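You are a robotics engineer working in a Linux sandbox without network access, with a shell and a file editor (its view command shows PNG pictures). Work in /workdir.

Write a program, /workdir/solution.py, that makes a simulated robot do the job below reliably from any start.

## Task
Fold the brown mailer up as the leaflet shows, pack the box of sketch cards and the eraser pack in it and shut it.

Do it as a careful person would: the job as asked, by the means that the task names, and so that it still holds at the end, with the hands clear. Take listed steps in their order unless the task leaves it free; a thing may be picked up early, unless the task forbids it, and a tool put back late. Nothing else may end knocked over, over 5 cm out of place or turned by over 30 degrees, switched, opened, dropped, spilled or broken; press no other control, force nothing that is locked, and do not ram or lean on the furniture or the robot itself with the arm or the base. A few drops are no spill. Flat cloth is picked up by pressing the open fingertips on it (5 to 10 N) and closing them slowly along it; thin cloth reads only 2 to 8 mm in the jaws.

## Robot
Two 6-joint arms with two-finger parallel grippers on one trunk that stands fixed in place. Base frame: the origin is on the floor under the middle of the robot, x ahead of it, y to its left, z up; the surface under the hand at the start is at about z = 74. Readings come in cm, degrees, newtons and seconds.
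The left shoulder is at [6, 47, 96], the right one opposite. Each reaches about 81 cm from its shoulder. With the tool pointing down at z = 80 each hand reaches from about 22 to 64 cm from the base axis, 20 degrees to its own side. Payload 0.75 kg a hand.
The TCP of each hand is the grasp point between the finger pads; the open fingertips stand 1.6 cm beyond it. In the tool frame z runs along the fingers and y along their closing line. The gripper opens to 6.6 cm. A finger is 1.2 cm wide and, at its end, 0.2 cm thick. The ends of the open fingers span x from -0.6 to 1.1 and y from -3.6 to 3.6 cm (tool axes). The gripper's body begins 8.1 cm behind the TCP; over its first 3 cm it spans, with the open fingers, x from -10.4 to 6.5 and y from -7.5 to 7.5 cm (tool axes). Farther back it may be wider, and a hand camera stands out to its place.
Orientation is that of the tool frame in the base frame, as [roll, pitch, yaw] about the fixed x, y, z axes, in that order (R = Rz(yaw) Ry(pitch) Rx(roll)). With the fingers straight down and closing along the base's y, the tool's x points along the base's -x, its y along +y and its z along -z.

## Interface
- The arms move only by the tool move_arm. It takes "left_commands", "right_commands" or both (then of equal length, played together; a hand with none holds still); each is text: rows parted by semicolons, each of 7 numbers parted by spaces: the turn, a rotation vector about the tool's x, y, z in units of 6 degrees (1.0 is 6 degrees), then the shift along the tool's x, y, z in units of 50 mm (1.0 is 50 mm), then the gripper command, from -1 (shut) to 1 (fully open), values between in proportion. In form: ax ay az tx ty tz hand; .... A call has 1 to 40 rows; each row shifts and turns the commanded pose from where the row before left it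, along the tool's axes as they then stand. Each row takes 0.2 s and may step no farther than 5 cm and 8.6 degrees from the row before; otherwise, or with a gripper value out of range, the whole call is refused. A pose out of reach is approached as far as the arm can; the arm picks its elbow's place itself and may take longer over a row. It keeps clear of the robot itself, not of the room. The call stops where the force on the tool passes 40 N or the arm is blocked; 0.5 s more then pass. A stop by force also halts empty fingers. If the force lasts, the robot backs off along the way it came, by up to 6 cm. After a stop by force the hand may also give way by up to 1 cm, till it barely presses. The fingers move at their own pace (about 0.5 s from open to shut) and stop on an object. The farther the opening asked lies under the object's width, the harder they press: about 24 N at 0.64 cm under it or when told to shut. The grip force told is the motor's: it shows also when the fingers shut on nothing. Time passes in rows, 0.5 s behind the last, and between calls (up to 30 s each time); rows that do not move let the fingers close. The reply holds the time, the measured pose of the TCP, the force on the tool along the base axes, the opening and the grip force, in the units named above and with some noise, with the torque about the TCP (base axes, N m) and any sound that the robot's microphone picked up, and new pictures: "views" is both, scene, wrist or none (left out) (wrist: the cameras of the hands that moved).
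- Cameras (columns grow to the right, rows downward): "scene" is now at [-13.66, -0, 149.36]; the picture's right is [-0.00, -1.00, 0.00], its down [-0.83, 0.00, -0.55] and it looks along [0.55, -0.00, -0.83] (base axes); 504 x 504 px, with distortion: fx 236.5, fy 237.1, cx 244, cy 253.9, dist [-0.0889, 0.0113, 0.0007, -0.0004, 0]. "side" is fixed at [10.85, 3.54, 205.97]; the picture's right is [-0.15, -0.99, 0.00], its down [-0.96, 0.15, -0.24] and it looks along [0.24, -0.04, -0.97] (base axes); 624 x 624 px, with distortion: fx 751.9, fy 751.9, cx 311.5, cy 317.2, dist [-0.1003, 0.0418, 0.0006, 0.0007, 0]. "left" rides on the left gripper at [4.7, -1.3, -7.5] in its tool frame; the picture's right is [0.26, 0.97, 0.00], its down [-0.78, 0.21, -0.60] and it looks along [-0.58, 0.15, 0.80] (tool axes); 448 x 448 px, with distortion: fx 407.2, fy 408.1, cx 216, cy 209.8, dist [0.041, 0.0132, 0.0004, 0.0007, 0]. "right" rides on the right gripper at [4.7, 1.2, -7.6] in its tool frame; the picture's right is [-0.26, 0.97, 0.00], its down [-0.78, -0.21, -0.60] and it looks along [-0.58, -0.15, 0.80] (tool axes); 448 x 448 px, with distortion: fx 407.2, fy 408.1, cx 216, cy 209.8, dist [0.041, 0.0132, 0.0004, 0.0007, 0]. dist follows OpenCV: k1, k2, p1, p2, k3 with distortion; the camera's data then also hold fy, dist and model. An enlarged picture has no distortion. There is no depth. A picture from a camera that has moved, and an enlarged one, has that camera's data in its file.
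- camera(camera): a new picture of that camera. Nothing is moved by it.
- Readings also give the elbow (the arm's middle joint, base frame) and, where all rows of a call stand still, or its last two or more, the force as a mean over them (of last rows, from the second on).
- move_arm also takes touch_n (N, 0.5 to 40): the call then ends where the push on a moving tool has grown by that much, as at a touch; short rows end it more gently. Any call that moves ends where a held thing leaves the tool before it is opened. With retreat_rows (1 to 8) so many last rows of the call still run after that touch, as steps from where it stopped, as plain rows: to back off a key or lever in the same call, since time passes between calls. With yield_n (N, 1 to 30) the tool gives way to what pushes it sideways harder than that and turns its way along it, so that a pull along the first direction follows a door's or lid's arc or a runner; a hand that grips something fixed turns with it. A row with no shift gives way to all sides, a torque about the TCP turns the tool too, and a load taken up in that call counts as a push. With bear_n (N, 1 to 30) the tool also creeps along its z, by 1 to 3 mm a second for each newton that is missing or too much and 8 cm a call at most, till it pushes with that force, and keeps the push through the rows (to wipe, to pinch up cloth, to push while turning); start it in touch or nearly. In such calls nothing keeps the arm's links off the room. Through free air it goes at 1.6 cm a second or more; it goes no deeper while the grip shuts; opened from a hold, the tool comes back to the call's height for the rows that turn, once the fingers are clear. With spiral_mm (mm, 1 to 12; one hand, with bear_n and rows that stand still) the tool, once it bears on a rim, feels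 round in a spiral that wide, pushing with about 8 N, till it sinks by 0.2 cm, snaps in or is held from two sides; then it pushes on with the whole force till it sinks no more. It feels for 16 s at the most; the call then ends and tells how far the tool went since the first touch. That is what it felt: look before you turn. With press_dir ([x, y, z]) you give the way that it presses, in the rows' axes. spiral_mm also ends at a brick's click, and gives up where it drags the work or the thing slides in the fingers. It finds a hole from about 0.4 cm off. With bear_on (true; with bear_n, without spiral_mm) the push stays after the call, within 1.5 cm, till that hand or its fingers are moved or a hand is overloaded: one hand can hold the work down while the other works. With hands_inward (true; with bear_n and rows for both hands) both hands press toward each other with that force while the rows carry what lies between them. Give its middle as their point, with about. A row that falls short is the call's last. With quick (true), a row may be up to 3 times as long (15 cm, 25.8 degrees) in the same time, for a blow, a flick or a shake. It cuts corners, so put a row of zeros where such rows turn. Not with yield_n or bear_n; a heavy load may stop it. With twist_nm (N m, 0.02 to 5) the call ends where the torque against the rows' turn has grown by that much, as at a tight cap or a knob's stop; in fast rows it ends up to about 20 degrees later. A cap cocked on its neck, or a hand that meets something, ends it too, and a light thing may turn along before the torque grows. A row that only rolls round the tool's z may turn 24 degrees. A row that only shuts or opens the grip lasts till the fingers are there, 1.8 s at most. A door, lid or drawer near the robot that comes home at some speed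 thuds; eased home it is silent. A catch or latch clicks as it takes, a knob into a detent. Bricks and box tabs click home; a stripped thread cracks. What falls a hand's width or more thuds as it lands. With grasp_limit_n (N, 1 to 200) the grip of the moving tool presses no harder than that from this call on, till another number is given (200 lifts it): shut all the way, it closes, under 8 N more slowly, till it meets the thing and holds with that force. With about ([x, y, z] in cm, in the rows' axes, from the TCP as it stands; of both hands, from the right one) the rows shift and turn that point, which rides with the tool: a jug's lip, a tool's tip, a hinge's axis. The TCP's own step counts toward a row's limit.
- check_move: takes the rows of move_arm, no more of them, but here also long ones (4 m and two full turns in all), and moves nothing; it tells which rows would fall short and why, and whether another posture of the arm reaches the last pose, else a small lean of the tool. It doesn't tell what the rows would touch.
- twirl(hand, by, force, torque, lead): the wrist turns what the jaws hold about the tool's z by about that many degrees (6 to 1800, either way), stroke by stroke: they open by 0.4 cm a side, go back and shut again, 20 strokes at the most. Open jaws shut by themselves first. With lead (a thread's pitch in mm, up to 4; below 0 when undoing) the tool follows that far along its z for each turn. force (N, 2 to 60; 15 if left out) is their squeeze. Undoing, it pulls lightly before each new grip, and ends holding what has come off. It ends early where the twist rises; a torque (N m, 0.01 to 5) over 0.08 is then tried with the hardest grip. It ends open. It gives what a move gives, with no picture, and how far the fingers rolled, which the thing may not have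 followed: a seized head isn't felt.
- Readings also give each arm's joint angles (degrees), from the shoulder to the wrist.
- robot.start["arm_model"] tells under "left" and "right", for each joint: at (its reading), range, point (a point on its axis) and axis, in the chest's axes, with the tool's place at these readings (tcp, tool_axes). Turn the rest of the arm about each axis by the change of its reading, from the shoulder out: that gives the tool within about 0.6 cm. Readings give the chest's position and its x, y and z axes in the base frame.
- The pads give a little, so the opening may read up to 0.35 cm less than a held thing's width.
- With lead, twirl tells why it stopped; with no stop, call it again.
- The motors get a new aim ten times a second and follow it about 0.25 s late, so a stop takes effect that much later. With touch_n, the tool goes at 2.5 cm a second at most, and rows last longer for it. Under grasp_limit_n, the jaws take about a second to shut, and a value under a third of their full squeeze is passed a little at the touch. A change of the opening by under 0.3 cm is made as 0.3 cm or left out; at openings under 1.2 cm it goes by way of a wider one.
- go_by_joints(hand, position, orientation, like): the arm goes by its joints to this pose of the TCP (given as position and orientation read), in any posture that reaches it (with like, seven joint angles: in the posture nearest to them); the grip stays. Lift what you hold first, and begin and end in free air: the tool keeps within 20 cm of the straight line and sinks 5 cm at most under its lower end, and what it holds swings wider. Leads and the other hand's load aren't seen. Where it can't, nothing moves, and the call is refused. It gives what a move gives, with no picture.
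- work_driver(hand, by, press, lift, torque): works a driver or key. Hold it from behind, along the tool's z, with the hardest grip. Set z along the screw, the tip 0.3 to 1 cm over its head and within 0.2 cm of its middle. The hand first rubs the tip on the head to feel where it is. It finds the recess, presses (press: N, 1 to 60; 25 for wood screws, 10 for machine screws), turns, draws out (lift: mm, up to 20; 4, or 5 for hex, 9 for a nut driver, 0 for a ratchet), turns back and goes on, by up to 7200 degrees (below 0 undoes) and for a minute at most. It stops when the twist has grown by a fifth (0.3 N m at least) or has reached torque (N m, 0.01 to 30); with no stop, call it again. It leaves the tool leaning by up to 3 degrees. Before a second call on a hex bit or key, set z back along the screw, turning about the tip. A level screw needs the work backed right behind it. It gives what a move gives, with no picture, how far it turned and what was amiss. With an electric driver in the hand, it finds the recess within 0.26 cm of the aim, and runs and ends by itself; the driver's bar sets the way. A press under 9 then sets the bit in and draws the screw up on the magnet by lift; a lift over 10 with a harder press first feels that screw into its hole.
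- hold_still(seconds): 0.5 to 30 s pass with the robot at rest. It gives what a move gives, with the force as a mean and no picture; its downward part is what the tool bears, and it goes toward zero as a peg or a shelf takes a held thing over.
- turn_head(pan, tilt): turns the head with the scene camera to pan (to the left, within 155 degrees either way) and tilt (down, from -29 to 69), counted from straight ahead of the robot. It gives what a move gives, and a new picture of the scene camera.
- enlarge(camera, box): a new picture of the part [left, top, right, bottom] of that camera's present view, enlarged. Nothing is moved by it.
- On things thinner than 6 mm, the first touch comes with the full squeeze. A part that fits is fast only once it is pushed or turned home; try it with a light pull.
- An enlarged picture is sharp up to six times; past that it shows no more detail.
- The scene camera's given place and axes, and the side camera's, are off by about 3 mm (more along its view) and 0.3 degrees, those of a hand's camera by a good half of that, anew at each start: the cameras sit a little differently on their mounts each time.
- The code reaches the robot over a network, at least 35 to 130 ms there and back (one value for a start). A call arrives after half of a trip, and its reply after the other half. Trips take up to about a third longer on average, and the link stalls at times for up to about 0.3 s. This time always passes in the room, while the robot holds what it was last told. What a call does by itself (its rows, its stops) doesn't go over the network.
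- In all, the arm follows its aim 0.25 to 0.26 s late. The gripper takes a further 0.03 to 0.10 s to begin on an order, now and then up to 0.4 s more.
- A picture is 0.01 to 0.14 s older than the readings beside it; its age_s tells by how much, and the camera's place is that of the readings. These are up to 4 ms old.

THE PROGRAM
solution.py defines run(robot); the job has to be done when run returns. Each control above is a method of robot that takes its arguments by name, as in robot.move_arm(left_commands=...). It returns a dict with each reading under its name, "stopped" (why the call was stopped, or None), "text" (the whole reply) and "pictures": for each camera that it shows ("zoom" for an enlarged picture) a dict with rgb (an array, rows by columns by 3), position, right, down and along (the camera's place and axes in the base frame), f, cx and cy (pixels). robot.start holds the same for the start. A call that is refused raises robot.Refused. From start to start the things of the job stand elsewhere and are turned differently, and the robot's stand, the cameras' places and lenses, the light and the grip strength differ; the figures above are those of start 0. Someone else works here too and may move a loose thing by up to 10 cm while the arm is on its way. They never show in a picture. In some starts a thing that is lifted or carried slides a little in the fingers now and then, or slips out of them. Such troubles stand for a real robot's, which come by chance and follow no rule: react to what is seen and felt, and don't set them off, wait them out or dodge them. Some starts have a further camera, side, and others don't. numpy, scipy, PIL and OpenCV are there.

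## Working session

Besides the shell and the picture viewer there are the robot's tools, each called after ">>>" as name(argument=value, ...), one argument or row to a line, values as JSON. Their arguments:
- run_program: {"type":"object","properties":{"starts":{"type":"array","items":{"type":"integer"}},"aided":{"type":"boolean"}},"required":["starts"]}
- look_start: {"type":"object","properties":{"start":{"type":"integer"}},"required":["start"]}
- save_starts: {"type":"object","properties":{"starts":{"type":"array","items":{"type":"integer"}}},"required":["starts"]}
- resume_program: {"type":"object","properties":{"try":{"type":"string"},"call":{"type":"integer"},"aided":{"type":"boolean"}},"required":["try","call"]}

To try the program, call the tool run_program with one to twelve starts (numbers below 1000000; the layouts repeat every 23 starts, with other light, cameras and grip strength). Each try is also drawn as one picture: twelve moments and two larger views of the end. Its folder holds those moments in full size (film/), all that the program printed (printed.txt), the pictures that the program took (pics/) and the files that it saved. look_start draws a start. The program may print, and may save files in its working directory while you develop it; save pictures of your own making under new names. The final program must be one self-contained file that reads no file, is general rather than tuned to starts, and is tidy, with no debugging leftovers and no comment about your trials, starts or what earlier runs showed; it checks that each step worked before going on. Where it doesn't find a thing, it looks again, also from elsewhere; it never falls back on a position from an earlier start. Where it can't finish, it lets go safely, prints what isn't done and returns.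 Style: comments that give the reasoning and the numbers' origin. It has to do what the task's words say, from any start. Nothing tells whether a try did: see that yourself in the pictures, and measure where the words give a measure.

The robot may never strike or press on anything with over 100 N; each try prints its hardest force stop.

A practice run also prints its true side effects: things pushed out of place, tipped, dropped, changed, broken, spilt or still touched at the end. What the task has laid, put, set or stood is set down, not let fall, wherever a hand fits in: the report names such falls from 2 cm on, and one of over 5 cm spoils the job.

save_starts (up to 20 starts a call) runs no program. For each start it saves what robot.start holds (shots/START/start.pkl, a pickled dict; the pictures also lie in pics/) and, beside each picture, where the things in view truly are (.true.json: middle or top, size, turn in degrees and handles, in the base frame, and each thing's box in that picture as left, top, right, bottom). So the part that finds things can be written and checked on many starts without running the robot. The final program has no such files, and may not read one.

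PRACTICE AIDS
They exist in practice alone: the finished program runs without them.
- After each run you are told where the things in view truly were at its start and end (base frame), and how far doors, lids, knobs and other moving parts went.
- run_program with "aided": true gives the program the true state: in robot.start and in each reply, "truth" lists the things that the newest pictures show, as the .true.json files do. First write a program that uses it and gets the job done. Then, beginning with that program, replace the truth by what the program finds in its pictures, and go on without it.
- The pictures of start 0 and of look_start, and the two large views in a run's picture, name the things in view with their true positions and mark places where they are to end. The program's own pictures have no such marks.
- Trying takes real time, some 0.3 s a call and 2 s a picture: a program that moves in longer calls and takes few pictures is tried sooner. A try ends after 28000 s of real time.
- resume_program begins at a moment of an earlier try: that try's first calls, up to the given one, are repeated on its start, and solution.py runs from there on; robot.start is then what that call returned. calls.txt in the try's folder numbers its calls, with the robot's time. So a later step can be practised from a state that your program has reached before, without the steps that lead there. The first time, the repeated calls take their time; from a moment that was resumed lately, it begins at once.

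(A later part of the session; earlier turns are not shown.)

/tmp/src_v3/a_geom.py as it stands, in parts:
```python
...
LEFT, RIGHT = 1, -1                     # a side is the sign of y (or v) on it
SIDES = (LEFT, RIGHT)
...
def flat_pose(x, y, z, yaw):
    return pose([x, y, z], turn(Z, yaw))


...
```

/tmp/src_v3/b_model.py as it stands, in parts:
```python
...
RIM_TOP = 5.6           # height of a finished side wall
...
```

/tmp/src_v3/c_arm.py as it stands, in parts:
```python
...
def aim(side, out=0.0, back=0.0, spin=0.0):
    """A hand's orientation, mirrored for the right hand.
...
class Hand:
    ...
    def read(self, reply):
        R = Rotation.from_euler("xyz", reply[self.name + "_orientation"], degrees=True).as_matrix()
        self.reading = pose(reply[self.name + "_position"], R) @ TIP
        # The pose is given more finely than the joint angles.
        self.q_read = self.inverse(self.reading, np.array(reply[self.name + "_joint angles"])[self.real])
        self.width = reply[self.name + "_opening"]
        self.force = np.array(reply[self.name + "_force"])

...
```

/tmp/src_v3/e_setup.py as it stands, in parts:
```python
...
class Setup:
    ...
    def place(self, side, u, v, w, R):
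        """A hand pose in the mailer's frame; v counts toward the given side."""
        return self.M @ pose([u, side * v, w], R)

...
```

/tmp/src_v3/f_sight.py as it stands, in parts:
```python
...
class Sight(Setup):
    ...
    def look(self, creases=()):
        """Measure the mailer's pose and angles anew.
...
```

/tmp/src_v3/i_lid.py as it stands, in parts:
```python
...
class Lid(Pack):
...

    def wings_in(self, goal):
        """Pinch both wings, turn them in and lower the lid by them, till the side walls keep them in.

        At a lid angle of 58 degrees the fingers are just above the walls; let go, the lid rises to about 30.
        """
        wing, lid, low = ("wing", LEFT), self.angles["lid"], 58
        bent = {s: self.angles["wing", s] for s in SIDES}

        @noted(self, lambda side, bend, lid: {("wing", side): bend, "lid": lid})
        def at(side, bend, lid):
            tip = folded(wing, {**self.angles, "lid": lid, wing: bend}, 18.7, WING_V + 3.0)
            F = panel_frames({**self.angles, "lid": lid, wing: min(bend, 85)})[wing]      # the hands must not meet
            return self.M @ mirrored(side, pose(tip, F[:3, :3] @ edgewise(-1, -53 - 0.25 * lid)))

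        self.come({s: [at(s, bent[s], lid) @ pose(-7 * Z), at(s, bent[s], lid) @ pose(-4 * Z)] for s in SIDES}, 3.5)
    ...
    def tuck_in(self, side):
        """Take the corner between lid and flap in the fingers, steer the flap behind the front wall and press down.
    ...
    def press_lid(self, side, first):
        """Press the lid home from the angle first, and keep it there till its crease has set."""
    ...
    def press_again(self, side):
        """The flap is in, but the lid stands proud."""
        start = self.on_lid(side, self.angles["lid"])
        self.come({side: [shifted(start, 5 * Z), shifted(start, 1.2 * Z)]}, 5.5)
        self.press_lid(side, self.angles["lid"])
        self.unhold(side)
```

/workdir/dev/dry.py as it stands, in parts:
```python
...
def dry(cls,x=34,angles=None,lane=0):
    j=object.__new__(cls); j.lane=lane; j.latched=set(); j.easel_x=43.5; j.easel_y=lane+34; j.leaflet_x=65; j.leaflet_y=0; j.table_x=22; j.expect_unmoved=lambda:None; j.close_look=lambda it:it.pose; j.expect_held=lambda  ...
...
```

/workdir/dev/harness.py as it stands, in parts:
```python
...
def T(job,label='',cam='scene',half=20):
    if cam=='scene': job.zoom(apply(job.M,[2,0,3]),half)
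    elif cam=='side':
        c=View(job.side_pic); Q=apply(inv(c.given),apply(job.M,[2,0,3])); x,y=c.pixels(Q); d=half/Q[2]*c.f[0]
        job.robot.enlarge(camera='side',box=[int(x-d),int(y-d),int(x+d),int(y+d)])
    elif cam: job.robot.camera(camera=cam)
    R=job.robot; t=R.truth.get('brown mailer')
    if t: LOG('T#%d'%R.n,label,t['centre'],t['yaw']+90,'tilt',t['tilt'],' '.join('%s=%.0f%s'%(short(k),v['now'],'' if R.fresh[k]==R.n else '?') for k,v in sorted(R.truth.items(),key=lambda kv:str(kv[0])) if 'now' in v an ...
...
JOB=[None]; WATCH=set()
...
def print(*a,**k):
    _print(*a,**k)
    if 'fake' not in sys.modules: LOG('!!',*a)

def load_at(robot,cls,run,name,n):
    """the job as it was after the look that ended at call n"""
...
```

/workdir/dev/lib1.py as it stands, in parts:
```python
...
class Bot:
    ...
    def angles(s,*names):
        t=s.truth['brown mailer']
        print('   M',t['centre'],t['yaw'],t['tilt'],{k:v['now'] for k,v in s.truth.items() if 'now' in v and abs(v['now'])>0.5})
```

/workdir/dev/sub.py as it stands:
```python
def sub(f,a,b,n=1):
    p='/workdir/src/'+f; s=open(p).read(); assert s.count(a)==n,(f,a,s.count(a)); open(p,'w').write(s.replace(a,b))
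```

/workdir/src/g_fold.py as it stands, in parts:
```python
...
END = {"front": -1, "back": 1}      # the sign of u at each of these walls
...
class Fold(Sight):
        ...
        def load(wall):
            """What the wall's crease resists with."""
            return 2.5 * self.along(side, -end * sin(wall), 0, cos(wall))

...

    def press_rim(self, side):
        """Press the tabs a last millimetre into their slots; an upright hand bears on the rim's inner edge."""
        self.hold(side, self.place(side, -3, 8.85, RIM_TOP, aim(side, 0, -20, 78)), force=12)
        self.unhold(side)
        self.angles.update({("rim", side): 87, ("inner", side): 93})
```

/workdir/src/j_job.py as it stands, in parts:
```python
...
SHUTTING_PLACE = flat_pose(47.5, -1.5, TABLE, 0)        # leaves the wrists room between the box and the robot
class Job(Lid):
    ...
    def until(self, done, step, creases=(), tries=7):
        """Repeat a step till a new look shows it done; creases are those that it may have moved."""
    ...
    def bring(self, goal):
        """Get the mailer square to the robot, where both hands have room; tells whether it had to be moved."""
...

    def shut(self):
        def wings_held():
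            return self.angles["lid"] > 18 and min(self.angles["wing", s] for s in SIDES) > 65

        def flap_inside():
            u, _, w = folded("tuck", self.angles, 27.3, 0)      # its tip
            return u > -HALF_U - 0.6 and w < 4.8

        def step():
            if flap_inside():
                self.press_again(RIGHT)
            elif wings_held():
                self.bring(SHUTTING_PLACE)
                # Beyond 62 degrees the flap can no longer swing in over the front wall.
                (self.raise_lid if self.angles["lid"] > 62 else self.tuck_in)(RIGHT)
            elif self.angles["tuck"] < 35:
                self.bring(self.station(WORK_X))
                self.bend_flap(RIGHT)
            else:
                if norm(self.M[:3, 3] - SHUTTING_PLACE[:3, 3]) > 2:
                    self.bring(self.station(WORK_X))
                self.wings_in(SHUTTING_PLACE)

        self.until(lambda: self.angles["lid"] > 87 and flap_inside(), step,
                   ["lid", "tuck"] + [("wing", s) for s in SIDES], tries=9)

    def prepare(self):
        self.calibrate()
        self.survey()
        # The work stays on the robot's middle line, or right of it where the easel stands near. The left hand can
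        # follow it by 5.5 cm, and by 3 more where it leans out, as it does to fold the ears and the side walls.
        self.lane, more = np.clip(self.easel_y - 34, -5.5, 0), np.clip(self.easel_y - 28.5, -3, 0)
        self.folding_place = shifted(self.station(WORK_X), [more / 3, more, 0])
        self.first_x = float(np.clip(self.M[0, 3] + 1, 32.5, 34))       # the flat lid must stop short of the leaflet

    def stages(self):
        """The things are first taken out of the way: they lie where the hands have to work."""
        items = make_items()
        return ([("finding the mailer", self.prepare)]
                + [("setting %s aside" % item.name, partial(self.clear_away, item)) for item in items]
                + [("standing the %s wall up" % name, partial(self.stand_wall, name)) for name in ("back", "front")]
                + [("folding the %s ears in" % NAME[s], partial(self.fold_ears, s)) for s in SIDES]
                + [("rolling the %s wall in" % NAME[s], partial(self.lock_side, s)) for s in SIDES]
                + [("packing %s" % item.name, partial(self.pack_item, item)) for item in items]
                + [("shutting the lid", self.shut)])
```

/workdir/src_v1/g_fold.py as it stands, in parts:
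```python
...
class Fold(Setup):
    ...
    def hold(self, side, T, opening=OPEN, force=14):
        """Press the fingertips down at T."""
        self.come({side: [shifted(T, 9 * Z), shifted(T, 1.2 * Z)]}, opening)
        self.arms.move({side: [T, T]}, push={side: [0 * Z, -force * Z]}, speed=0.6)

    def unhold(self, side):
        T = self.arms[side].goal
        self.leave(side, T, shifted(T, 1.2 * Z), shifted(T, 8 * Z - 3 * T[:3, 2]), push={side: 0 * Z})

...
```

```bash
cd /workdir; grep -h "LOOK" runs/105_start41/log.txt | tail -12 | cut -c1-200; echo; grep -h "LOOK" runs/101_start41/log.txt | tail -4 | cut -c1-200; echo; grep -h "LOOK" runs/105_start45/log.txt | tail -5 | cut -c1-200; python3 - <<'PY'
import pickle
f=open('/workdir/runs/101_start41/data2.pkl','rb')
while True:
    try: r=pickle.load(f)
    except Exception: break
    if r['kind']=='look' and 'lid' in r.get('creases',[]): print(r['n'],r['fresh']['lid'],r['truth']['lid'], r['angles']['lid'])
PY
```

```text
LOOK #330 t875 (39.64 -5.69 -2.5) err (-0.08 -0.04 -0.3) tilt 0 misfit [0.3] 
LOOK #345 t924 (39.68 -5.69 -1.7) err (-0.17 -0.05 0.3) tilt 0 misfit [0.9] lid=5/0 tuck=58 Wgl=4 Wgr=3
LOOK #358 t976 (47.75 -1.68 -0.1) err (-0.11 -0.13 0.0) tilt 0 misfit [0.4] lid=31 tuck=67/44 Wgl=79/75 Wgr=78
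LOOK #368 t1008 (47.85 -1.93 0.9) err (-0.12 -0.17 -0.1) tilt 0 misfit [0.5] lid=35 tuck=52/57 Rml=87/95 Wgl=51 Rmr=88/95 Wgr=52
LOOK #380 t1053 (47.67 -1.68 0.6) err (-0.17 -0.17 -0.2) tilt 0 misfit [0.4] lid=32 tuck=78/47 Wgl=54 Wgr=56/51
LOOK #392 t1099 (47.64 -1.68 0.4) err (-0.20 -0.12 -0.4) tilt 0 misfit [0.4] lid=32 tuck=62/44 Wgl=54 Wgr=54
LOOK #404 t1144 (47.89 -1.64 -0.0) err (-0.25 -0.13 -0.8) tilt 0 misfit [0.4] lid=32 tuck=16/44 Wgl=54 Wgr=53
LOOK #411 t1170 (39.93 -5.29 1.4) err (-0.11 -0.09 -0.5) tilt 0 misfit [0.1] tuck=14/49
LOOK #420 t1191 (40.47 -6.95 0.4) err (-0.05 -0.06 -0.4) tilt 0 misfit [0.1] lid=33/28 tuck=95/49 Wgl=55/51 Wgr=52/48
LOOK #427 t1216 (39.93 -5.78 -0.6) err (-0.12 -0.09 -0.5) tilt 0 misfit [0.1] tuck=95/49 Wgl=50/46
LOOK #440 t1262 (47.40 -1.64 0.9) err (-0.34 -0.18 0.1) tilt 0 misfit [0.5] lid=30 tuck=48/44 Wgl=53 Wgr=56/51
LOOK #452 t1308 (47.64 -1.57 0.8) err (-0.33 -0.11 -0.2) tilt 0 misfit [0.6] lid=31 tuck=150/44 Wgl=55/51 Wgr=54/51

LOOK #308 t824 (39.82 -5.54 -0.9) err (-0.07 -0.07 0.0) tilt 0 misfit [0.2] 
LOOK #323 t873 (39.82 -5.68 -0.7) err (-0.13 -0.06 -0.3) tilt 0 misfit [0.6] lid=-4/1 tuck=61/56 Wgl=-0 Wgr=-2
LOOK #336 t925 (47.36 -1.72 0.6) err (-0.21 -0.14 -0.1) tilt 0 misfit [0.3] lid=27 tuck=49/45 Rml=88/80 Wgl=86/82 Wgr=86/81
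LOOK #353 t997 (47.72 -1.64 1.1) err (-0.17 -0.11 0.1) tilt 0 misfit [0.2] lid=94 tuck=90 Rml=88/80 Inl=97 Wgl=85 Inr=102 Wgr=85/89

LOOK #314 t836 (39.53 -5.78 0.2) err (-0.21 -0.02 0.4) tilt 0 misfit [0.1] 
LOOK #329 t883 (39.64 -5.78 1.0) err (-0.22 -0.01 0.1) tilt 0 misfit [0.1] lid=-1 tuck=61/57 Wgl=1 Wgr=1
LOOK #342 t934 (47.58 -1.36 1.0) err (-0.29 -0.06 0.1) tilt 0 misfit [0.1] lid=26 tuck=52/49 Wgl=78/75 Wgr=53
LOOK #354 t978 (47.58 -1.32 0.2) err (-0.29 -0.07 -0.6) tilt 0 misfit [0.1] lid=26 tuck=47/44 Wgl=79 Wgr=79/76
LOOK #371 t1041 (47.93 -1.25 0.8) err (-0.24 -0.05 -0.1) tilt 0 misfit [0.1] lid=93 tuck=90 Wgl=86 Wgr=88
323 323 {'name': 'brown mailer lid', 'centre': [45.4, -5.4, 85.2], 'moves': 'turns', 'axis': [-0.01, -1.0, 0.0], 'pivot': [45.4, -5.4, 79.4], 'now': 0.7, 'shut_open': [90.0, 0.0]} -4.0
336 330 {'name': 'brown mailer lid', 'centre': [52.7, -1.2, 85.2], 'moves': 'turns', 'axis': [0.02, -1.0, 0.0], 'pivot': [52.9, -1.2, 79.4], 'now': 1.4, 'shut_open': [90.0, 0.0]} 27.0
353 351 {'name': 'brown mailer lid', 'centre': [47.5, -1.3, 79.2], 'moves': 'turns', 'axis': [0.02, -1.0, 0.0], 'pivot': [53.2, -1.2, 79.4], 'now': 91.5, 'shut_open': [90.0, 0.0]} 93.5
```

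```bash
cd /workdir; sed -n '/LOOK #345/,/LOOK #358/p' runs/105_start41/log.txt | cut -c1-220; echo; sed -n '/LOOK #323/,/LOOK #336/p' runs/101_start41/log.txt | cut -c1-220; sed -n 1,80p src/b_model.py; cat dev/sub.py
```

```text
LOOK #345 t924 (39.68 -5.69 -1.7) err (-0.17 -0.05 0.3) tilt 0 misfit [0.9] lid=5/0 tuck=58 Wgl=4 Wgr=3
  #347 come:936<wings_in | l 5.6 13.4 16.0 lag 0.1 0.2 0.2 F -5 3 2 o3.48 | r 5.7 -13.7 16.2 lag 0.1 0.1 -0.0 F -5 -2 1 o3.58
  #349 wings_in:1911<shut | l 6.0 11.3 12.9 lag -0.1 0.0 0.1 F -4 3 1 o3.48 | r 6.0 -11.4 13.0 lag -0.0 0.1 -0.1 F -4 -3 0 o3.58
  #350 pinch:953<wings_in | l 6.3 11.0 13.0 lag -0.3 0.2 -0.1 F -0 2 4 o0.19 | r 6.0 -11.2 12.9 lag -0.0 -0.0 -0.0 F -1 -3 1 o0.19
  #351 wings_in:1914<shut | l 6.3 10.7 12.9 lag 0.3 0.5 -0.0 F -7 3 3 o0.19 | r 6.6 -11.4 12.7 lag -0.0 0.1 0.2 F -7 -4 1 o0.19
  #352 wings_in:1915<shut | l 4.1 8.3 13.2 lag -0.3 -0.1 -0.1 F -4 6 2 o0.19 | r 4.1 -8.6 13.0 lag -0.3 0.4 0.1 F -4 -7 2 o0.19
  #353 wings_in:1920<shut | l -1.6 8.1 7.5 lag 0.1 0.1 -0.2 F -5 6 10 o0.19 | r -1.4 -8.4 7.4 lag -0.1 0.3 -0.0 F -5 -6 8 o0.19
  #355 wings_in:1922<shut | l -1.6 8.1 7.4 lag 0.0 0.1 -0.0 F -3 6 4 o0.19 | r -1.4 -8.5 7.3 lag -0.2 0.3 0.1 F -2 -5 3 o0.19
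  #356 wings_in:1923<shut | l -1.6 7.8 7.4 lag -0.0 0.3 -0.0 F -1 1 2 o1.58 | r -1.4 -8.2 7.4 lag -0.2 0.1 -0.0 F -1 -3 4 o1.58
  #357 leave:929<wings_in | l -15.5 28.5 30.2 lag 0.0 -0.0 -0.2 F 2 -2 0 o1.58 | r -15.3 -25.6 30.2 lag -0.2 0.1 -0.2 F 2 2 -0 o1.58
LOOK #358 t976 (47.75 -1.68 -0.1) err (-0.11 -0.13 0.0) tilt 0 misfit [0.4] lid=31 tuck=67/44 Wgl=79/75 Wgr=78

LOOK #323 t873 (39.82 -5.68 -0.7) err (-0.13 -0.06 -0.3) tilt 0 misfit [0.6] lid=-4/1 tuck=61/56 Wgl=-0 Wgr=-2
  #325 come:936<wings_in | l 6.0 13.7 15.9 lag 0.1 0.1 0.2 F -4 3 1 o3.48 | r 5.9 -13.8 15.7 lag 0.3 0.1 0.4 F -2 -1 1 o3.58
  #327 wings_in:1904<shut | l 6.0 11.3 12.9 lag -0.0 -0.0 0.0 F -4 3 2 o3.48 | r 6.2 -11.4 13.0 lag -0.1 0.1 -0.1 F -4 -3 1 o3.58
  #328 pinch:953<wings_in | l 6.1 11.2 12.9 lag -0.1 0.1 0.1 F -4 5 1 o0.19 | r 6.3 -11.3 13.0 lag -0.2 0.1 -0.0 F -3 -3 -0 o0.19
  #329 wings_in:1907<shut | l 5.3 11.0 12.8 lag 0.2 0.2 0.1 F -5 3 1 o0.19 | r 5.7 -11.5 13.0 lag -0.2 0.3 -0.0 F -6 -4 1 o0.19
  #330 wings_in:1908<shut | l 2.7 8.4 12.8 lag -0.2 -0.2 -0.0 F -3 5 1 o0.19 | r 2.7 -8.6 12.9 lag -0.2 0.4 -0.1 F -4 -6 3 o0.19
  #331 wings_in:1913<shut | l -2.2 8.1 6.8 lag -0.0 0.1 -0.3 F -3 4 8 o0.19 | r -2.2 -8.4 6.8 lag -0.1 0.3 -0.2 F -4 -5 8 o0.19
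  #333 wings_in:1915<shut | l -2.2 8.1 6.7 lag -0.1 0.1 -0.1 F -2 3 3 o0.19 | r -2.1 -8.4 6.6 lag -0.2 0.3 -0.1 F -4 -5 4 o0.19
  #334 wings_in:1916<shut | l -2.1 7.8 6.6 lag -0.1 0.3 -0.0 F -0 -1 0 o1.58 | r -2.1 -8.3 6.7 lag -0.2 0.1 -0.1 F -2 -3 2 o1.61
  #335 leave:929<wings_in | l -15.6 28.7 30.2 lag 0.1 -0.2 -0.2 F 2 -2 -0 o1.58 | r -15.4 -25.9 30.1 lag -0.1 0.4 -0.1 F 2 2 0 o1.61
LOOK #336 t925 (47.36 -1.72 0.6) err (-0.21 -0.14 -0.1) tilt 0 misfit [0.3] lid=27 tuck=49/45 Rml=88/80 Wgl=86/82 Wgr=86/81
# ---------------------------------------------------------------------------
# The mailer. Its frame lies on the table under the middle of the floor:
# u from the front wall to the lid, v to the left, w up. The outline was
# measured in an enlarged picture of the flat blank, to about 0.3 mm.
# ---------------------------------------------------------------------------

CARD = 0.25             # thickness of the board
HALF_U = 5.9            # middle of the floor to the front and back creases
HALF_V = 9.3            # middle of the floor to the side creases
EAR_V = 9.0             # the ears' creases
WING_V = 8.27           # the lid wings' creases
TUCK_U = 22.65          # the tuck flap's crease
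RIM_TOP = 5.6           # height of a finished side wall


class Panel:
    def __init__(self, parent, hinge, axis, outline):
        self.parent = parent
        self.hinge = np.array([*hinge, CARD / 2])
        self.axis = np.array(axis, float)       # positive angles fold the panel in
        self.outline = np.array(outline, float)


def make_panels():
    """Panels by name, each after its parent; those of one side as (name, side)."""
    def both_v(half):
        return half + [(u, -v) for u, v in half[::-1]]

    def both_u(half):
        return half + [(-u, v) for u, v in half[::-1]]

    panels = {
        "floor": Panel(None, (0, 0), Z, both_v([(-HALF_U, HALF_V), (HALF_U, HALF_V)])),
        "front": Panel("floor", (-HALF_U, 0), Y, both_v(
            [(-5.9, 9.0), (-11.2, 9.0), (-11.2, 1.1), (-10.65, 0.95), (-10.25, 0.55), (-10.1, 0.01)])),
        "back": Panel("floor", (HALF_U, 0), -Y, both_v([(5.9, 9.0), (11.2, 9.0)])),
        "lid": Panel("back", (11.2, 0), -Y, both_v([(11.2, 8.27), (22.65, 8.27)])),
        "tuck": Panel("lid", (22.65, 0), -Y, both_v(
            [(22.65, 7.73), (25.14, 7.73), (25.95, 7.56), (26.67, 7.1), (27.15, 6.4), (27.33, 5.52)])),
    }
    ear = [(6.2, 9.0), (6.2, 14.02), (6.57, 14.42), (9.4, 14.42), (10.8, 11.97), (11.0, 9.0)]
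    for s in SIDES:
        for name, parent, crease, outline in (
                ("outer", "floor", HALF_V, both_u([(5.9, 9.3), (6.06, 9.9), (6.06, 14.65)])),
                ("rim", ("outer", s), 14.65, both_u([(5.62, 14.65), (5.62, 15.3)])),
                ("inner", ("rim", s), 15.3, both_u(
                    [(5.62, 15.3), (5.33, 20.35), (4.3, 20.35), (4.05, 20.66), (2.15, 20.66), (1.9, 20.35)])),
                ("front ear", "front", EAR_V, [(-u, v) for u, v in ear]),
                ("back ear", "back", EAR_V, ear),
                ("wing", "lid", WING_V,
                 [(11.45, 8.27), (11.58, 8.9), (11.97, 9.62), (12.64, 10.36), (13.7, 11.18), (14.9, 11.9),
                  (16.3, 12.56), (20.43, 12.56), (22.0, 8.27)])):
            panels[name, s] = Panel(parent, (0, s * crease), s * X, np.array(outline) * [1, s])
    return panels


PANELS = make_panels()
SLOTS = [np.array([(1.87, 8.43), (4.3, 8.43), (4.3, 8.89), (1.87, 8.89)]) * [a, b]
         for a in (1, -1) for b in (1, -1)]


def panel_frames(angles):
    """For each panel, the motion from where it lies in the flat blank to where it is folded."""
    frames = {}
    for name, panel in PANELS.items():
        frames[name] = np.eye(4) if panel.parent is None else \
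            frames[panel.parent] @ about(panel.hinge, turn(panel.axis, angles.get(name, 0.0)))
    return frames


def folded(name, angles, u, v, above=0.0):
    """Where a point of a panel lies when folded; above counts from the middle of the board."""
    return apply(panel_frames(angles)[name], [u, v, CARD / 2 + above])


def lift(outline, w):
    return np.c_[outline, np.full(len(outline), w)]


def sub(f,a,b,n=1):
    p='/workdir/src/'+f; s=open(p).read(); assert s.count(a)==n,(f,a,s.count(a)); open(p,'w').write(s.replace(a,b))
```

```bash
cd /workdir; cp /tmp/src_v3/j_job.py src/j_job.py; python3 - <<'PY'
exec(open('dev/sub.py').read())
sub('g_fold.py','''    def press_rim(self, side):
        """Press the tabs a last millimetre into their slots; an upright hand bears on the rim's inner edge."""
        self.hold(side, self.place(side, -3, 8.85, RIM_TOP, aim(side, 0, -20, 78)), force=12)
        self.unhold(side)
        self.angles.update({("rim", side): 87, ("inner", side): 93})

''','')
sub('i_lid.py','''    def wings_in(self, goal):
        """Pinch both wings, turn them in and lower the lid by them, till the side walls keep them in.

        At a lid angle of 58 degrees the fingers are just above the walls; let go, the lid rises to about 30.
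        """
        wing, lid, low = ("wing", LEFT), self.angles["lid"], 58
''','''    def wings_in(self, goal, low):
        """Pinch both wings, turn them in and lower the lid by them to the angle low, till the side walls keep them in.

        Let go, the lid rises to about half of that.
        """
        wing, lid = ("wing", LEFT), self.angles["lid"]
''')
PY
tail -5 src/g_fold.py | cat -A | cut -c1-60
(cat /tmp/J.py; cat <<'EOF'
def run(robot):
    job=load_at(robot,J,'105_start41','s10',345); JOB[0]=job
    job.angles.update(back=90,front=90)
    job.wings_in(SHUTTING_PLACE,60)
    job.look(["lid", "tuck"] + [("wing", s) for s in SIDES]); T(job,'after',cam='scene',half=25)
    job.wings_in(SHUTTING_PLACE,64)
    job.look(["lid", "tuck"] + [("wing", s) for s in SIDES]); T(job,'after',cam='scene',half=25)
    job.tuck_in(RIGHT)
    job.look(["lid", "tuck"] + [("wing", s) for s in SIDES]); T(job,'after',cam='scene',half=25)
EOF
) | dev/mk.sh; ls runs/105_start41
```

```text
        self.arms.move({side: rocked(0)}, grip={side: 1.6}, 
        self.arms.move({}, grip={side: 3}, rest=1)$
        self.leave({side: [rocked(0) @ pose(-10 * Z)]})$
$
$
calls.txt
data2.pkl
film
film.png
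log.txt
pics
printed.txt
solution.py
state_s0.pkl
state_s1.pkl
state_s10.pkl
state_s2.pkl
state_s3.pkl
state_s4.pkl
state_s5.pkl
state_s6.pkl
state_s7.pkl
state_s8.pkl
state_s9.pkl
```

>>> resume_program(
  try="105_start41",
  call=345,
  aided=true,
)

```text
start 41: the program ran to its end; ended at 1088 s after 47 calls; force stops 0; side effects: none; picture: runs/106_start41/film.png
truly, at the start (base frame, cm): brown mailer middle [38.5, -15.8, 74.1], turned -83.0 degrees; box of sketch cards middle [54.2, -39.5, 74.9], turned -97.0 degrees; brown mailer inside top [38.9, -15.7, 74.3], turned -83.0 degrees; eraser pack middle [42.2, 10.2, 74.9], turned -156.0 degrees; brown mailer left inner wall middle [36.3, 2.0, 74.1], turned to 0.0 degrees (shut 90.0, open 0.0); brown mailer left wall top middle [36.6, -0.9, 74.1], turned to 0.0 degrees (shut 90.0, open 0.0); brown mailer left outer wall middle [37.0, -3.9, 74.1], turned to -0.0 degrees (shut 90.0, open 0.0); brown mailer left front ear middle [28.7, -5.4, 74.1], turned to -0.0 degrees (shut 90.0, open 0.0); brown mailer left back ear middle [45.4, -3.3, 74.1], turned to 0.0 degrees (shut 90.0, open 0.0); brown mailer right inner wall middle [40.7, -33.6, 74.1], turned to 0.0 degrees (shut 90.0, open 0.0); brown mailer right wall top middle [40.4, -30.7, 74.1], turned to 0.0 degrees (shut 90.0, open 0.0); brown mailer right outer wall middle [40.0, -27.7, 74.1], turned to -0.0 degrees (shut 90.0, open 0.0); brown mailer right front ear middle [31.6, -28.3, 74.1], turned to -0.0 degrees (shut 90.0, open 0.0); brown mailer right back ear middle [48.3, -26.2, 74.1], turned to 0.0 degrees (shut 90.0, open 0.0); brown mailer front wall middle [30.0, -16.9, 74.1], turned to 0.0 degrees (shut 90.0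, open 0.0); brown mailer left lid wing middle [54.2, -3.6, 74.1], turned to 0.0 degrees (shut 90.0, open 0.0)
truly, at the end (base frame, cm): brown mailer middle [45.4, -0.3, 74.1], turned -86.0 degrees; box of sketch cards middle [45.7, -2.8, 75.2], turned 5.0 degrees; brown mailer inside top [45.8, -0.2, 74.3], turned -86.0 degrees; eraser pack middle [44.2, 3.3, 75.2], turned 3.0 degrees; stump cup middle [39.0, 31.0, 77.0], turned -80.0 degrees; board clip middle [50.8, 24.5, 77.9], turned -90.0 degrees; board clip middle [50.8, 32.5, 77.9], turned -90.0 degrees; brown mailer right wall top middle [46.1, -9.3, 79.5], turned to 89.4 degrees (shut 90.0, open 0.0); brown mailer left wall top middle [44.7, 8.7, 79.5], turned to 89.3 degrees (shut 90.0, open 0.0); drawing board middle [58.0, 28.5, 82.2], turned -90.0 degrees; brown mailer right front ear middle [42.7, -9.5, 76.7], turned to 89.5 degrees (shut 90.0, open 0.0); brown mailer left front ear middle [41.4, 8.5, 76.7], turned to 89.5 degrees (shut 90.0, open 0.0); brown mailer right outer wall middle [46.1, -9.6, 76.8], turned to 89.5 degrees (shut 90.0, open 0.0); brown mailer right lid wing middle [46.0, -8.5, 77.3], turned to 88.8 degrees (shut 90.0, open 0.0); brown mailer left outer wall middle [44.7, 9.1, 76.8], turned to 89.5 degrees (shut 90.0, open 0.0); brown mailer right inner wall middle [46.0, -8.9, 76.9], turned to 89.8 degrees (shut 90.0, open 0.0)
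truly, parts that move: brown mailer left inner wall turns from 90 (shut) to 0 (open) degrees: 0 at the start, 0 to 115.4 on the way, 90.1 at the end; brown mailer left wall top turns from 90 (shut) to 0 (open) degrees: 0 at the start, -0.1 to 98.8 on the way, 89.3 at the end; brown mailer left outer wall turns from 90 (shut) to 0 (open) degrees: -0 at the start, -0 to 90.5 on the way, 89.5 at the end; brown mailer left front ear turns from 90 (shut) to 0 (open) degrees: -0 at the start, -46.9 to 172 on the way, 89.5 at the end; brown mailer left back ear turns from 90 (shut) to 0 (open) degrees: 0 at the start, -46.2 to 172 on the way, 89.9 at the end; brown mailer right inner wall turns from 90 (shut) to 0 (open) degrees: 0 at the start, 0 to 111.3 on the way, 89.8 at the end; brown mailer right wall top turns from 90 (shut) to 0 (open) degrees: 0 at the start, 0 to 99.1 on the way, 89.4 at the end; brown mailer right outer wall turns from 90 (shut) to 0 (open) degrees: -0 at the start, -0 to 90.5 on the way, 89.5 at the end
```

```bash
cd /workdir; cut -c1-220 runs/106_start41/log.txt
```

```text
  #347 come:936<wings_in | l 4.6 14.1 15.7 lag -0.0 -0.5 0.4 F -5 2 1 o3.48 | r 4.6 -13.6 16.0 lag 0.1 0.0 0.1 F -4 -3 0 o3.58
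  #349 wings_in:1905<run | l 5.0 11.7 12.5 lag -0.0 -0.4 0.4 F -4 4 0 o3.48 | r 5.0 -11.4 12.9 lag 0.1 0.2 0.0 F -4 -3 1 o3.58
  #350 pinch:953<wings_in | l 5.1 11.5 12.5 lag -0.1 -0.2 0.4 F -5 3 -0 o0.19 | r 5.2 -11.2 12.8 lag -0.1 -0.0 0.0 F -2 -2 0 o0.19
  #351 wings_in:1908<run | l 5.4 11.4 12.5 lag 0.3 -0.1 0.4 F -7 3 2 o0.19 | r 5.8 -11.4 12.9 lag -0.1 0.1 0.1 F -6 -3 2 o0.19
  #352 wings_in:1909<run | l 2.9 8.5 12.6 lag -0.0 -0.4 0.3 F -5 5 2 o0.19 | r 3.0 -8.4 12.9 lag -0.1 0.3 -0.0 F -4 -6 1 o0.19
  #353 wings_in:1914<run | l -2.0 8.6 6.4 lag -0.1 -0.4 0.2 F -1 2 8 o0.19 | r -2.2 -8.0 6.8 lag 0.1 -0.2 -0.3 F -4 -5 10 o0.19
  #355 wings_in:1916<run | l -2.0 8.5 6.3 lag -0.1 -0.4 0.3 F -1 3 3 o0.19 | r -2.2 -8.0 6.7 lag 0.1 -0.2 -0.1 F -2 -6 4 o0.19
  #356 wings_in:1917<run | l -2.0 8.4 6.3 lag -0.1 -0.3 0.2 F -2 4 4 o1.56 | r -2.2 -7.7 6.7 lag 0.1 -0.5 -0.1 F -1 -0 1 o1.61
  #357 leave:929<wings_in | l -15.5 28.8 30.2 lag 0.0 -0.3 -0.2 F 2 -3 0 o1.58 | r -15.3 -25.6 30.1 lag -0.2 0.1 -0.1 F 3 3 -0 o1.61
LOOK #358 t973 (47.33 -1.32 -0.2) err (-0.13 -0.12 -0.2) tilt 0 misfit [0.3] lid=28 tuck=48 Wgl=80/77 Wgr=80/77
T#359 after [47.0, -1.0, 74.1] 0.0 tilt 0 BEr=90? BEl=90? FEr=90 FEl=90? Inr=90 Inl=90? Our=89 Oul=89? Rmr=90 Rml=90 Wgr=77 Wgl=77 back=89? front=90? tuck=45
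  #360 come:936<wings_in | l -3.4 9.8 12.3 lag -0.2 -0.6 0.5 F -2 3 2 o3.48 | r -3.6 -9.2 12.7 lag 0.0 0.1 0.1 F -2 -4 2 o3.48
  #361 come:941<wings_in | l -3.3 9.5 12.5 lag -0.3 -0.4 0.3 F -3 4 2 o3.48
  #363 wings_in:1905<run | l -0.4 8.9 10.5 lag 0.2 -0.1 0.2 F -2 4 0 o3.48 | r -0.4 -8.7 10.6 lag 0.1 -0.1 0.1 F -2 -4 1 o3.48
  #364 pinch:953<wings_in | l -0.3 8.8 10.5 lag 0.1 0.0 0.2 F -2 2 1 o0.19 | r -0.3 -8.7 10.6 lag 0.1 -0.1 0.1 F -2 -4 1 o0.19
  #365 wings_in:1908<run | l 2.7 8.9 12.4 lag 0.3 -0.1 0.5 F -3 3 0 o0.19 | r 2.7 -8.8 12.4 lag 0.2 -0.0 0.5 F -4 -5 -0 o0.19
  #366 wings_in:1909<run | l 2.8 8.6 12.4 lag 0.1 -0.4 0.5 F -3 6 0 o0.19 | r 2.8 -8.4 12.5 lag 0.1 0.2 0.4 F -4 -5 -0 o0.19
  #367 wings_in:1914<run | l -2.2 8.3 6.4 lag 0.1 -0.2 -0.4 F -7 7 16 o0.19 | r -2.1 -8.2 6.4 lag -0.0 0.0 -0.4 F -5 -6 12 o0.19
  #369 wings_in:1916<run | l -2.1 8.3 6.4 lag -0.1 -0.2 -0.4 F -5 6 6 o0.19 | r -2.0 -8.2 6.4 lag -0.2 0.1 -0.4 F -3 -6 6 o0.19
  #370 wings_in:1917<run | l -2.0 8.0 6.5 lag -0.2 0.1 -0.5 F -2 4 7 o1.56 | r -2.0 -8.0 6.5 lag -0.2 -0.2 -0.4 F -2 -3 4 o1.56
  #371 leave:929<wings_in | l -15.5 28.6 30.3 lag 0.0 -0.1 -0.3 F 1 -3 -1 o1.58 | r -15.3 -25.6 30.2 lag -0.2 0.1 -0.2 F 2 4 -1 o1.58
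LOOK #372 t1016 (45.62 -0.58 3.8) err (-0.03 -0.12 0.0) tilt 0 misfit [0.2] lid=30 tuck=46 Wgl=81/78 Wgr=80
T#373 after [45.2, -0.3, 74.1] 4.0 tilt 0 BEr=90? BEl=90? FEr=90 FEl=90 Inr=90? Inl=90? Our=89 Oul=89? Rmr=89 Rml=89 Wgr=78 Wgl=78 back=89? front=90? lid=15? tuck=45
  #374 come:936<tuck_in | r 1.0 -2.0 16.8 lag 0.1 -0.0 0.4 F -0 -1 0 o4.08
  #376 tuck_in:1960<run | r 1.0 -1.9 15.8 lag 0.1 -0.1 0.2 F 1 1 4 o4.08
  #377 go:1953<tuck_in | r -2.6 -1.9 11.5 lag 0.2 -0.1 0.3 F 0 1 3 o3.79
  #378 come:936<hold_rim | l -0.4 10.1 6.5 lag -0.1 0.0 0.1 F -3 4 1 o0.00
  #379 hold_rim:971<tuck_in | l -0.4 9.2 5.5 lag -0.1 -0.0 0.1 F 1 -0 21 o0.00
FOLLOW (45.62 -0.58 3.8) (45.69 -0.58 4.0) err (-0.06 -0.14 -0.0)
  #381 go:1953<tuck_in | r -3.4 -2.2 10.4 lag 0.0 0.2 0.4 F 5 5 0 o5.40
  #382 go:1953<tuck_in | r -2.7 -2.2 9.8 lag 0.3 0.2 0.2 F -0 4 2 o3.41
  #383 go:1953<tuck_in | r -3.2 -2.0 8.1 lag 0.4 0.0 0.2 F -2 -0 6 o3.48
  #384 go:1953<tuck_in | r -3.8 -1.9 6.7 lag 0.7 -0.1 0.2 F -4 -4 11 o3.55
  #385 tuck_in:1971<run | r -4.7 -2.4 6.6 lag 0.1 0.4 0.5 F 6 4 -0 o5.57
  #386 press_lid:1980<tuck_in | r -5.3 -2.5 4.8 lag 0.0 0.5 0.2 F -4 -6 12 o5.54
  #388 leave:929<unhold | l -11.9 28.4 30.5 lag 0.2 0.1 -0.5 F 1 -2 1 o0.00
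  #389 leave:929<unhold | r -15.5 -25.4 30.2 lag 0.0 0.0 -0.2 F 3 2 1 o5.54
LOOK #390 t1080 (45.72 -0.57 4.1) err (-0.14 -0.11 -0.1) tilt 0 misfit [0.0] lid=94 tuck=90 FEl=97/90 Wgl=86 Wgr=64/89
T#391 after [45.4, -0.3, 74.1] 4.0 tilt 0 BEr=90? BEl=90? FEr=90 FEl=90 Inr=90 Inl=90? Our=90 Oul=90 Rmr=89 Rml=89 Wgr=89 Wgl=89? back=91? front=89? lid=92? tuck=88?
```

```bash
cd /workdir; python3 - <<'PY'
exec(open('dev/sub.py').read())
sub('i_lid.py','''    def wings_in(self, goal, low):
        """Pinch both wings, turn them in and lower the lid by them to the angle low, till the side walls keep them in.

        Let go, the lid rises to about half of that.
        """
        wing, lid = ("wing", LEFT), self.angles["lid"]
''','''    def wings_in(self, goal):
        """Pinch both wings, turn them in and lower the lid by them, till the side walls keep them in.

        At a lid angle of 59 degrees the fingers are just above the walls; let go, the lid rises to about 30.
        """
        wing, lid, low = ("wing", LEFT), self.angles["lid"], 59
''')
sub('i_lid.py','''        self.press_lid(side, self.angles["lid"])
        self.unhold(side)

''','''        self.press_lid(side, self.angles["lid"])
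        self.unhold(side)

    def press_rim(self, side):
        """Press a side wall's tabs the last millimetre into their slots, with an upright hand beside the lid."""
        self.hold(side, self.place(side, -2, 8.95, RIM_TOP, aim(side, -4, -8, 90)), force=10)
        self.unhold(side)
        self.angles.update({("rim", side): 87, ("inner", side): 93})

''')
sub('j_job.py','''    def shut(self):
        def wings_held():''','''    def shut(self):
        self.angles.update({name: 90 for name in END})      # the latched side walls hold these square by their ears

        def wings_held():''')
sub('j_job.py','''    def prepare(self):''','''    def firm_up(self):
        """Press both rims level. Till the lid is shut they are left high, which helps to keep its wings in."""
        high = list(SIDES)

        def step():
            self.bring(SHUTTING_PLACE)
            self.press_rim(high[0])
            del high[0]

        with contextlib.suppress(Trouble):      # the walls are latched already
            self.until(lambda: not high, step, ["lid"], tries=3)
        self.shut()

    def prepare(self):''')
sub('j_job.py','''                + [("shutting the lid", self.shut)])''','''                + [("shutting the lid", self.shut), ("pressing the rims level", self.firm_up)])''')
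PY
python3 dev/dry.py <<'EOF'
ang={'front':90,'back':90,'lid':90,'tuck':90}
for s in SIDES: ang.update({('outer',s):89.5,('rim',s):82,('inner',s):98,('front ear',s):90,('back ear',s):90,('wing',s):89})
for x,y,yaw in ((47.5,-1.5,0),(49,-1.5,0),(48.5,-2.7,4),(48.5,-0.3,-4),(46,-1.5,0)):
    print('--',x,y,yaw)
    j=dry(Job,x,ang,y); j.M=flat_pose(x,y,74,yaw); j.latched=set(SIDES)
    for s in SIDES: j.press_rim(s)
EOF
```

```text
-- 47.5 -1.5 0
-- 49 -1.5 0
come:936<hold [41] l:reach=0.9@36
leave:929<unhold [13] l:reach=0.5@4
-- 48.5 -2.7 4
come:936<hold [41] l:reach=0.4@36
leave:929<unhold [14] l:reach=-0.0@4
-- 48.5 -0.3 -4
-- 46 -1.5 0
```

```bash
cd /workdir; python3 - <<'PY'
exec(open('dev/sub.py').read())
sub('i_lid.py','self.place(side, -2, 8.95, RIM_TOP, aim(side, -4, -8, 90)), force=10','self.place(side, -2.5, 8.95, RIM_TOP, aim(side, -3, -15, 90)), force=11')
PY
python3 dev/dry.py <<'EOF'
ang={'front':90,'back':90,'lid':90,'tuck':90}
for s in SIDES: ang.update({('outer',s):89.5,('rim',s):82,('inner',s):98,('front ear',s):90,('back ear',s):90,('wing',s):89})
for x,y,yaw in ((47.5,-1.5,0),(49,-1.5,0),(48.5,-2.7,4),(48.5,-0.3,-4),(46,-1.5,0)):
    print('--',x,y,yaw)
    j=dry(Job,x,ang,y); j.M=flat_pose(x,y,74,yaw); j.latched=set(SIDES)
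    for s in SIDES: j.press_rim(s)
EOF
(cat /tmp/J.py; echo "def run(robot): play_stages(fresh(robot,J))") | dev/mk.sh
```

```text
-- 47.5 -1.5 0
-- 49 -1.5 0
-- 48.5 -2.7 4
-- 48.5 -0.3 -4
-- 46 -1.5 0
```

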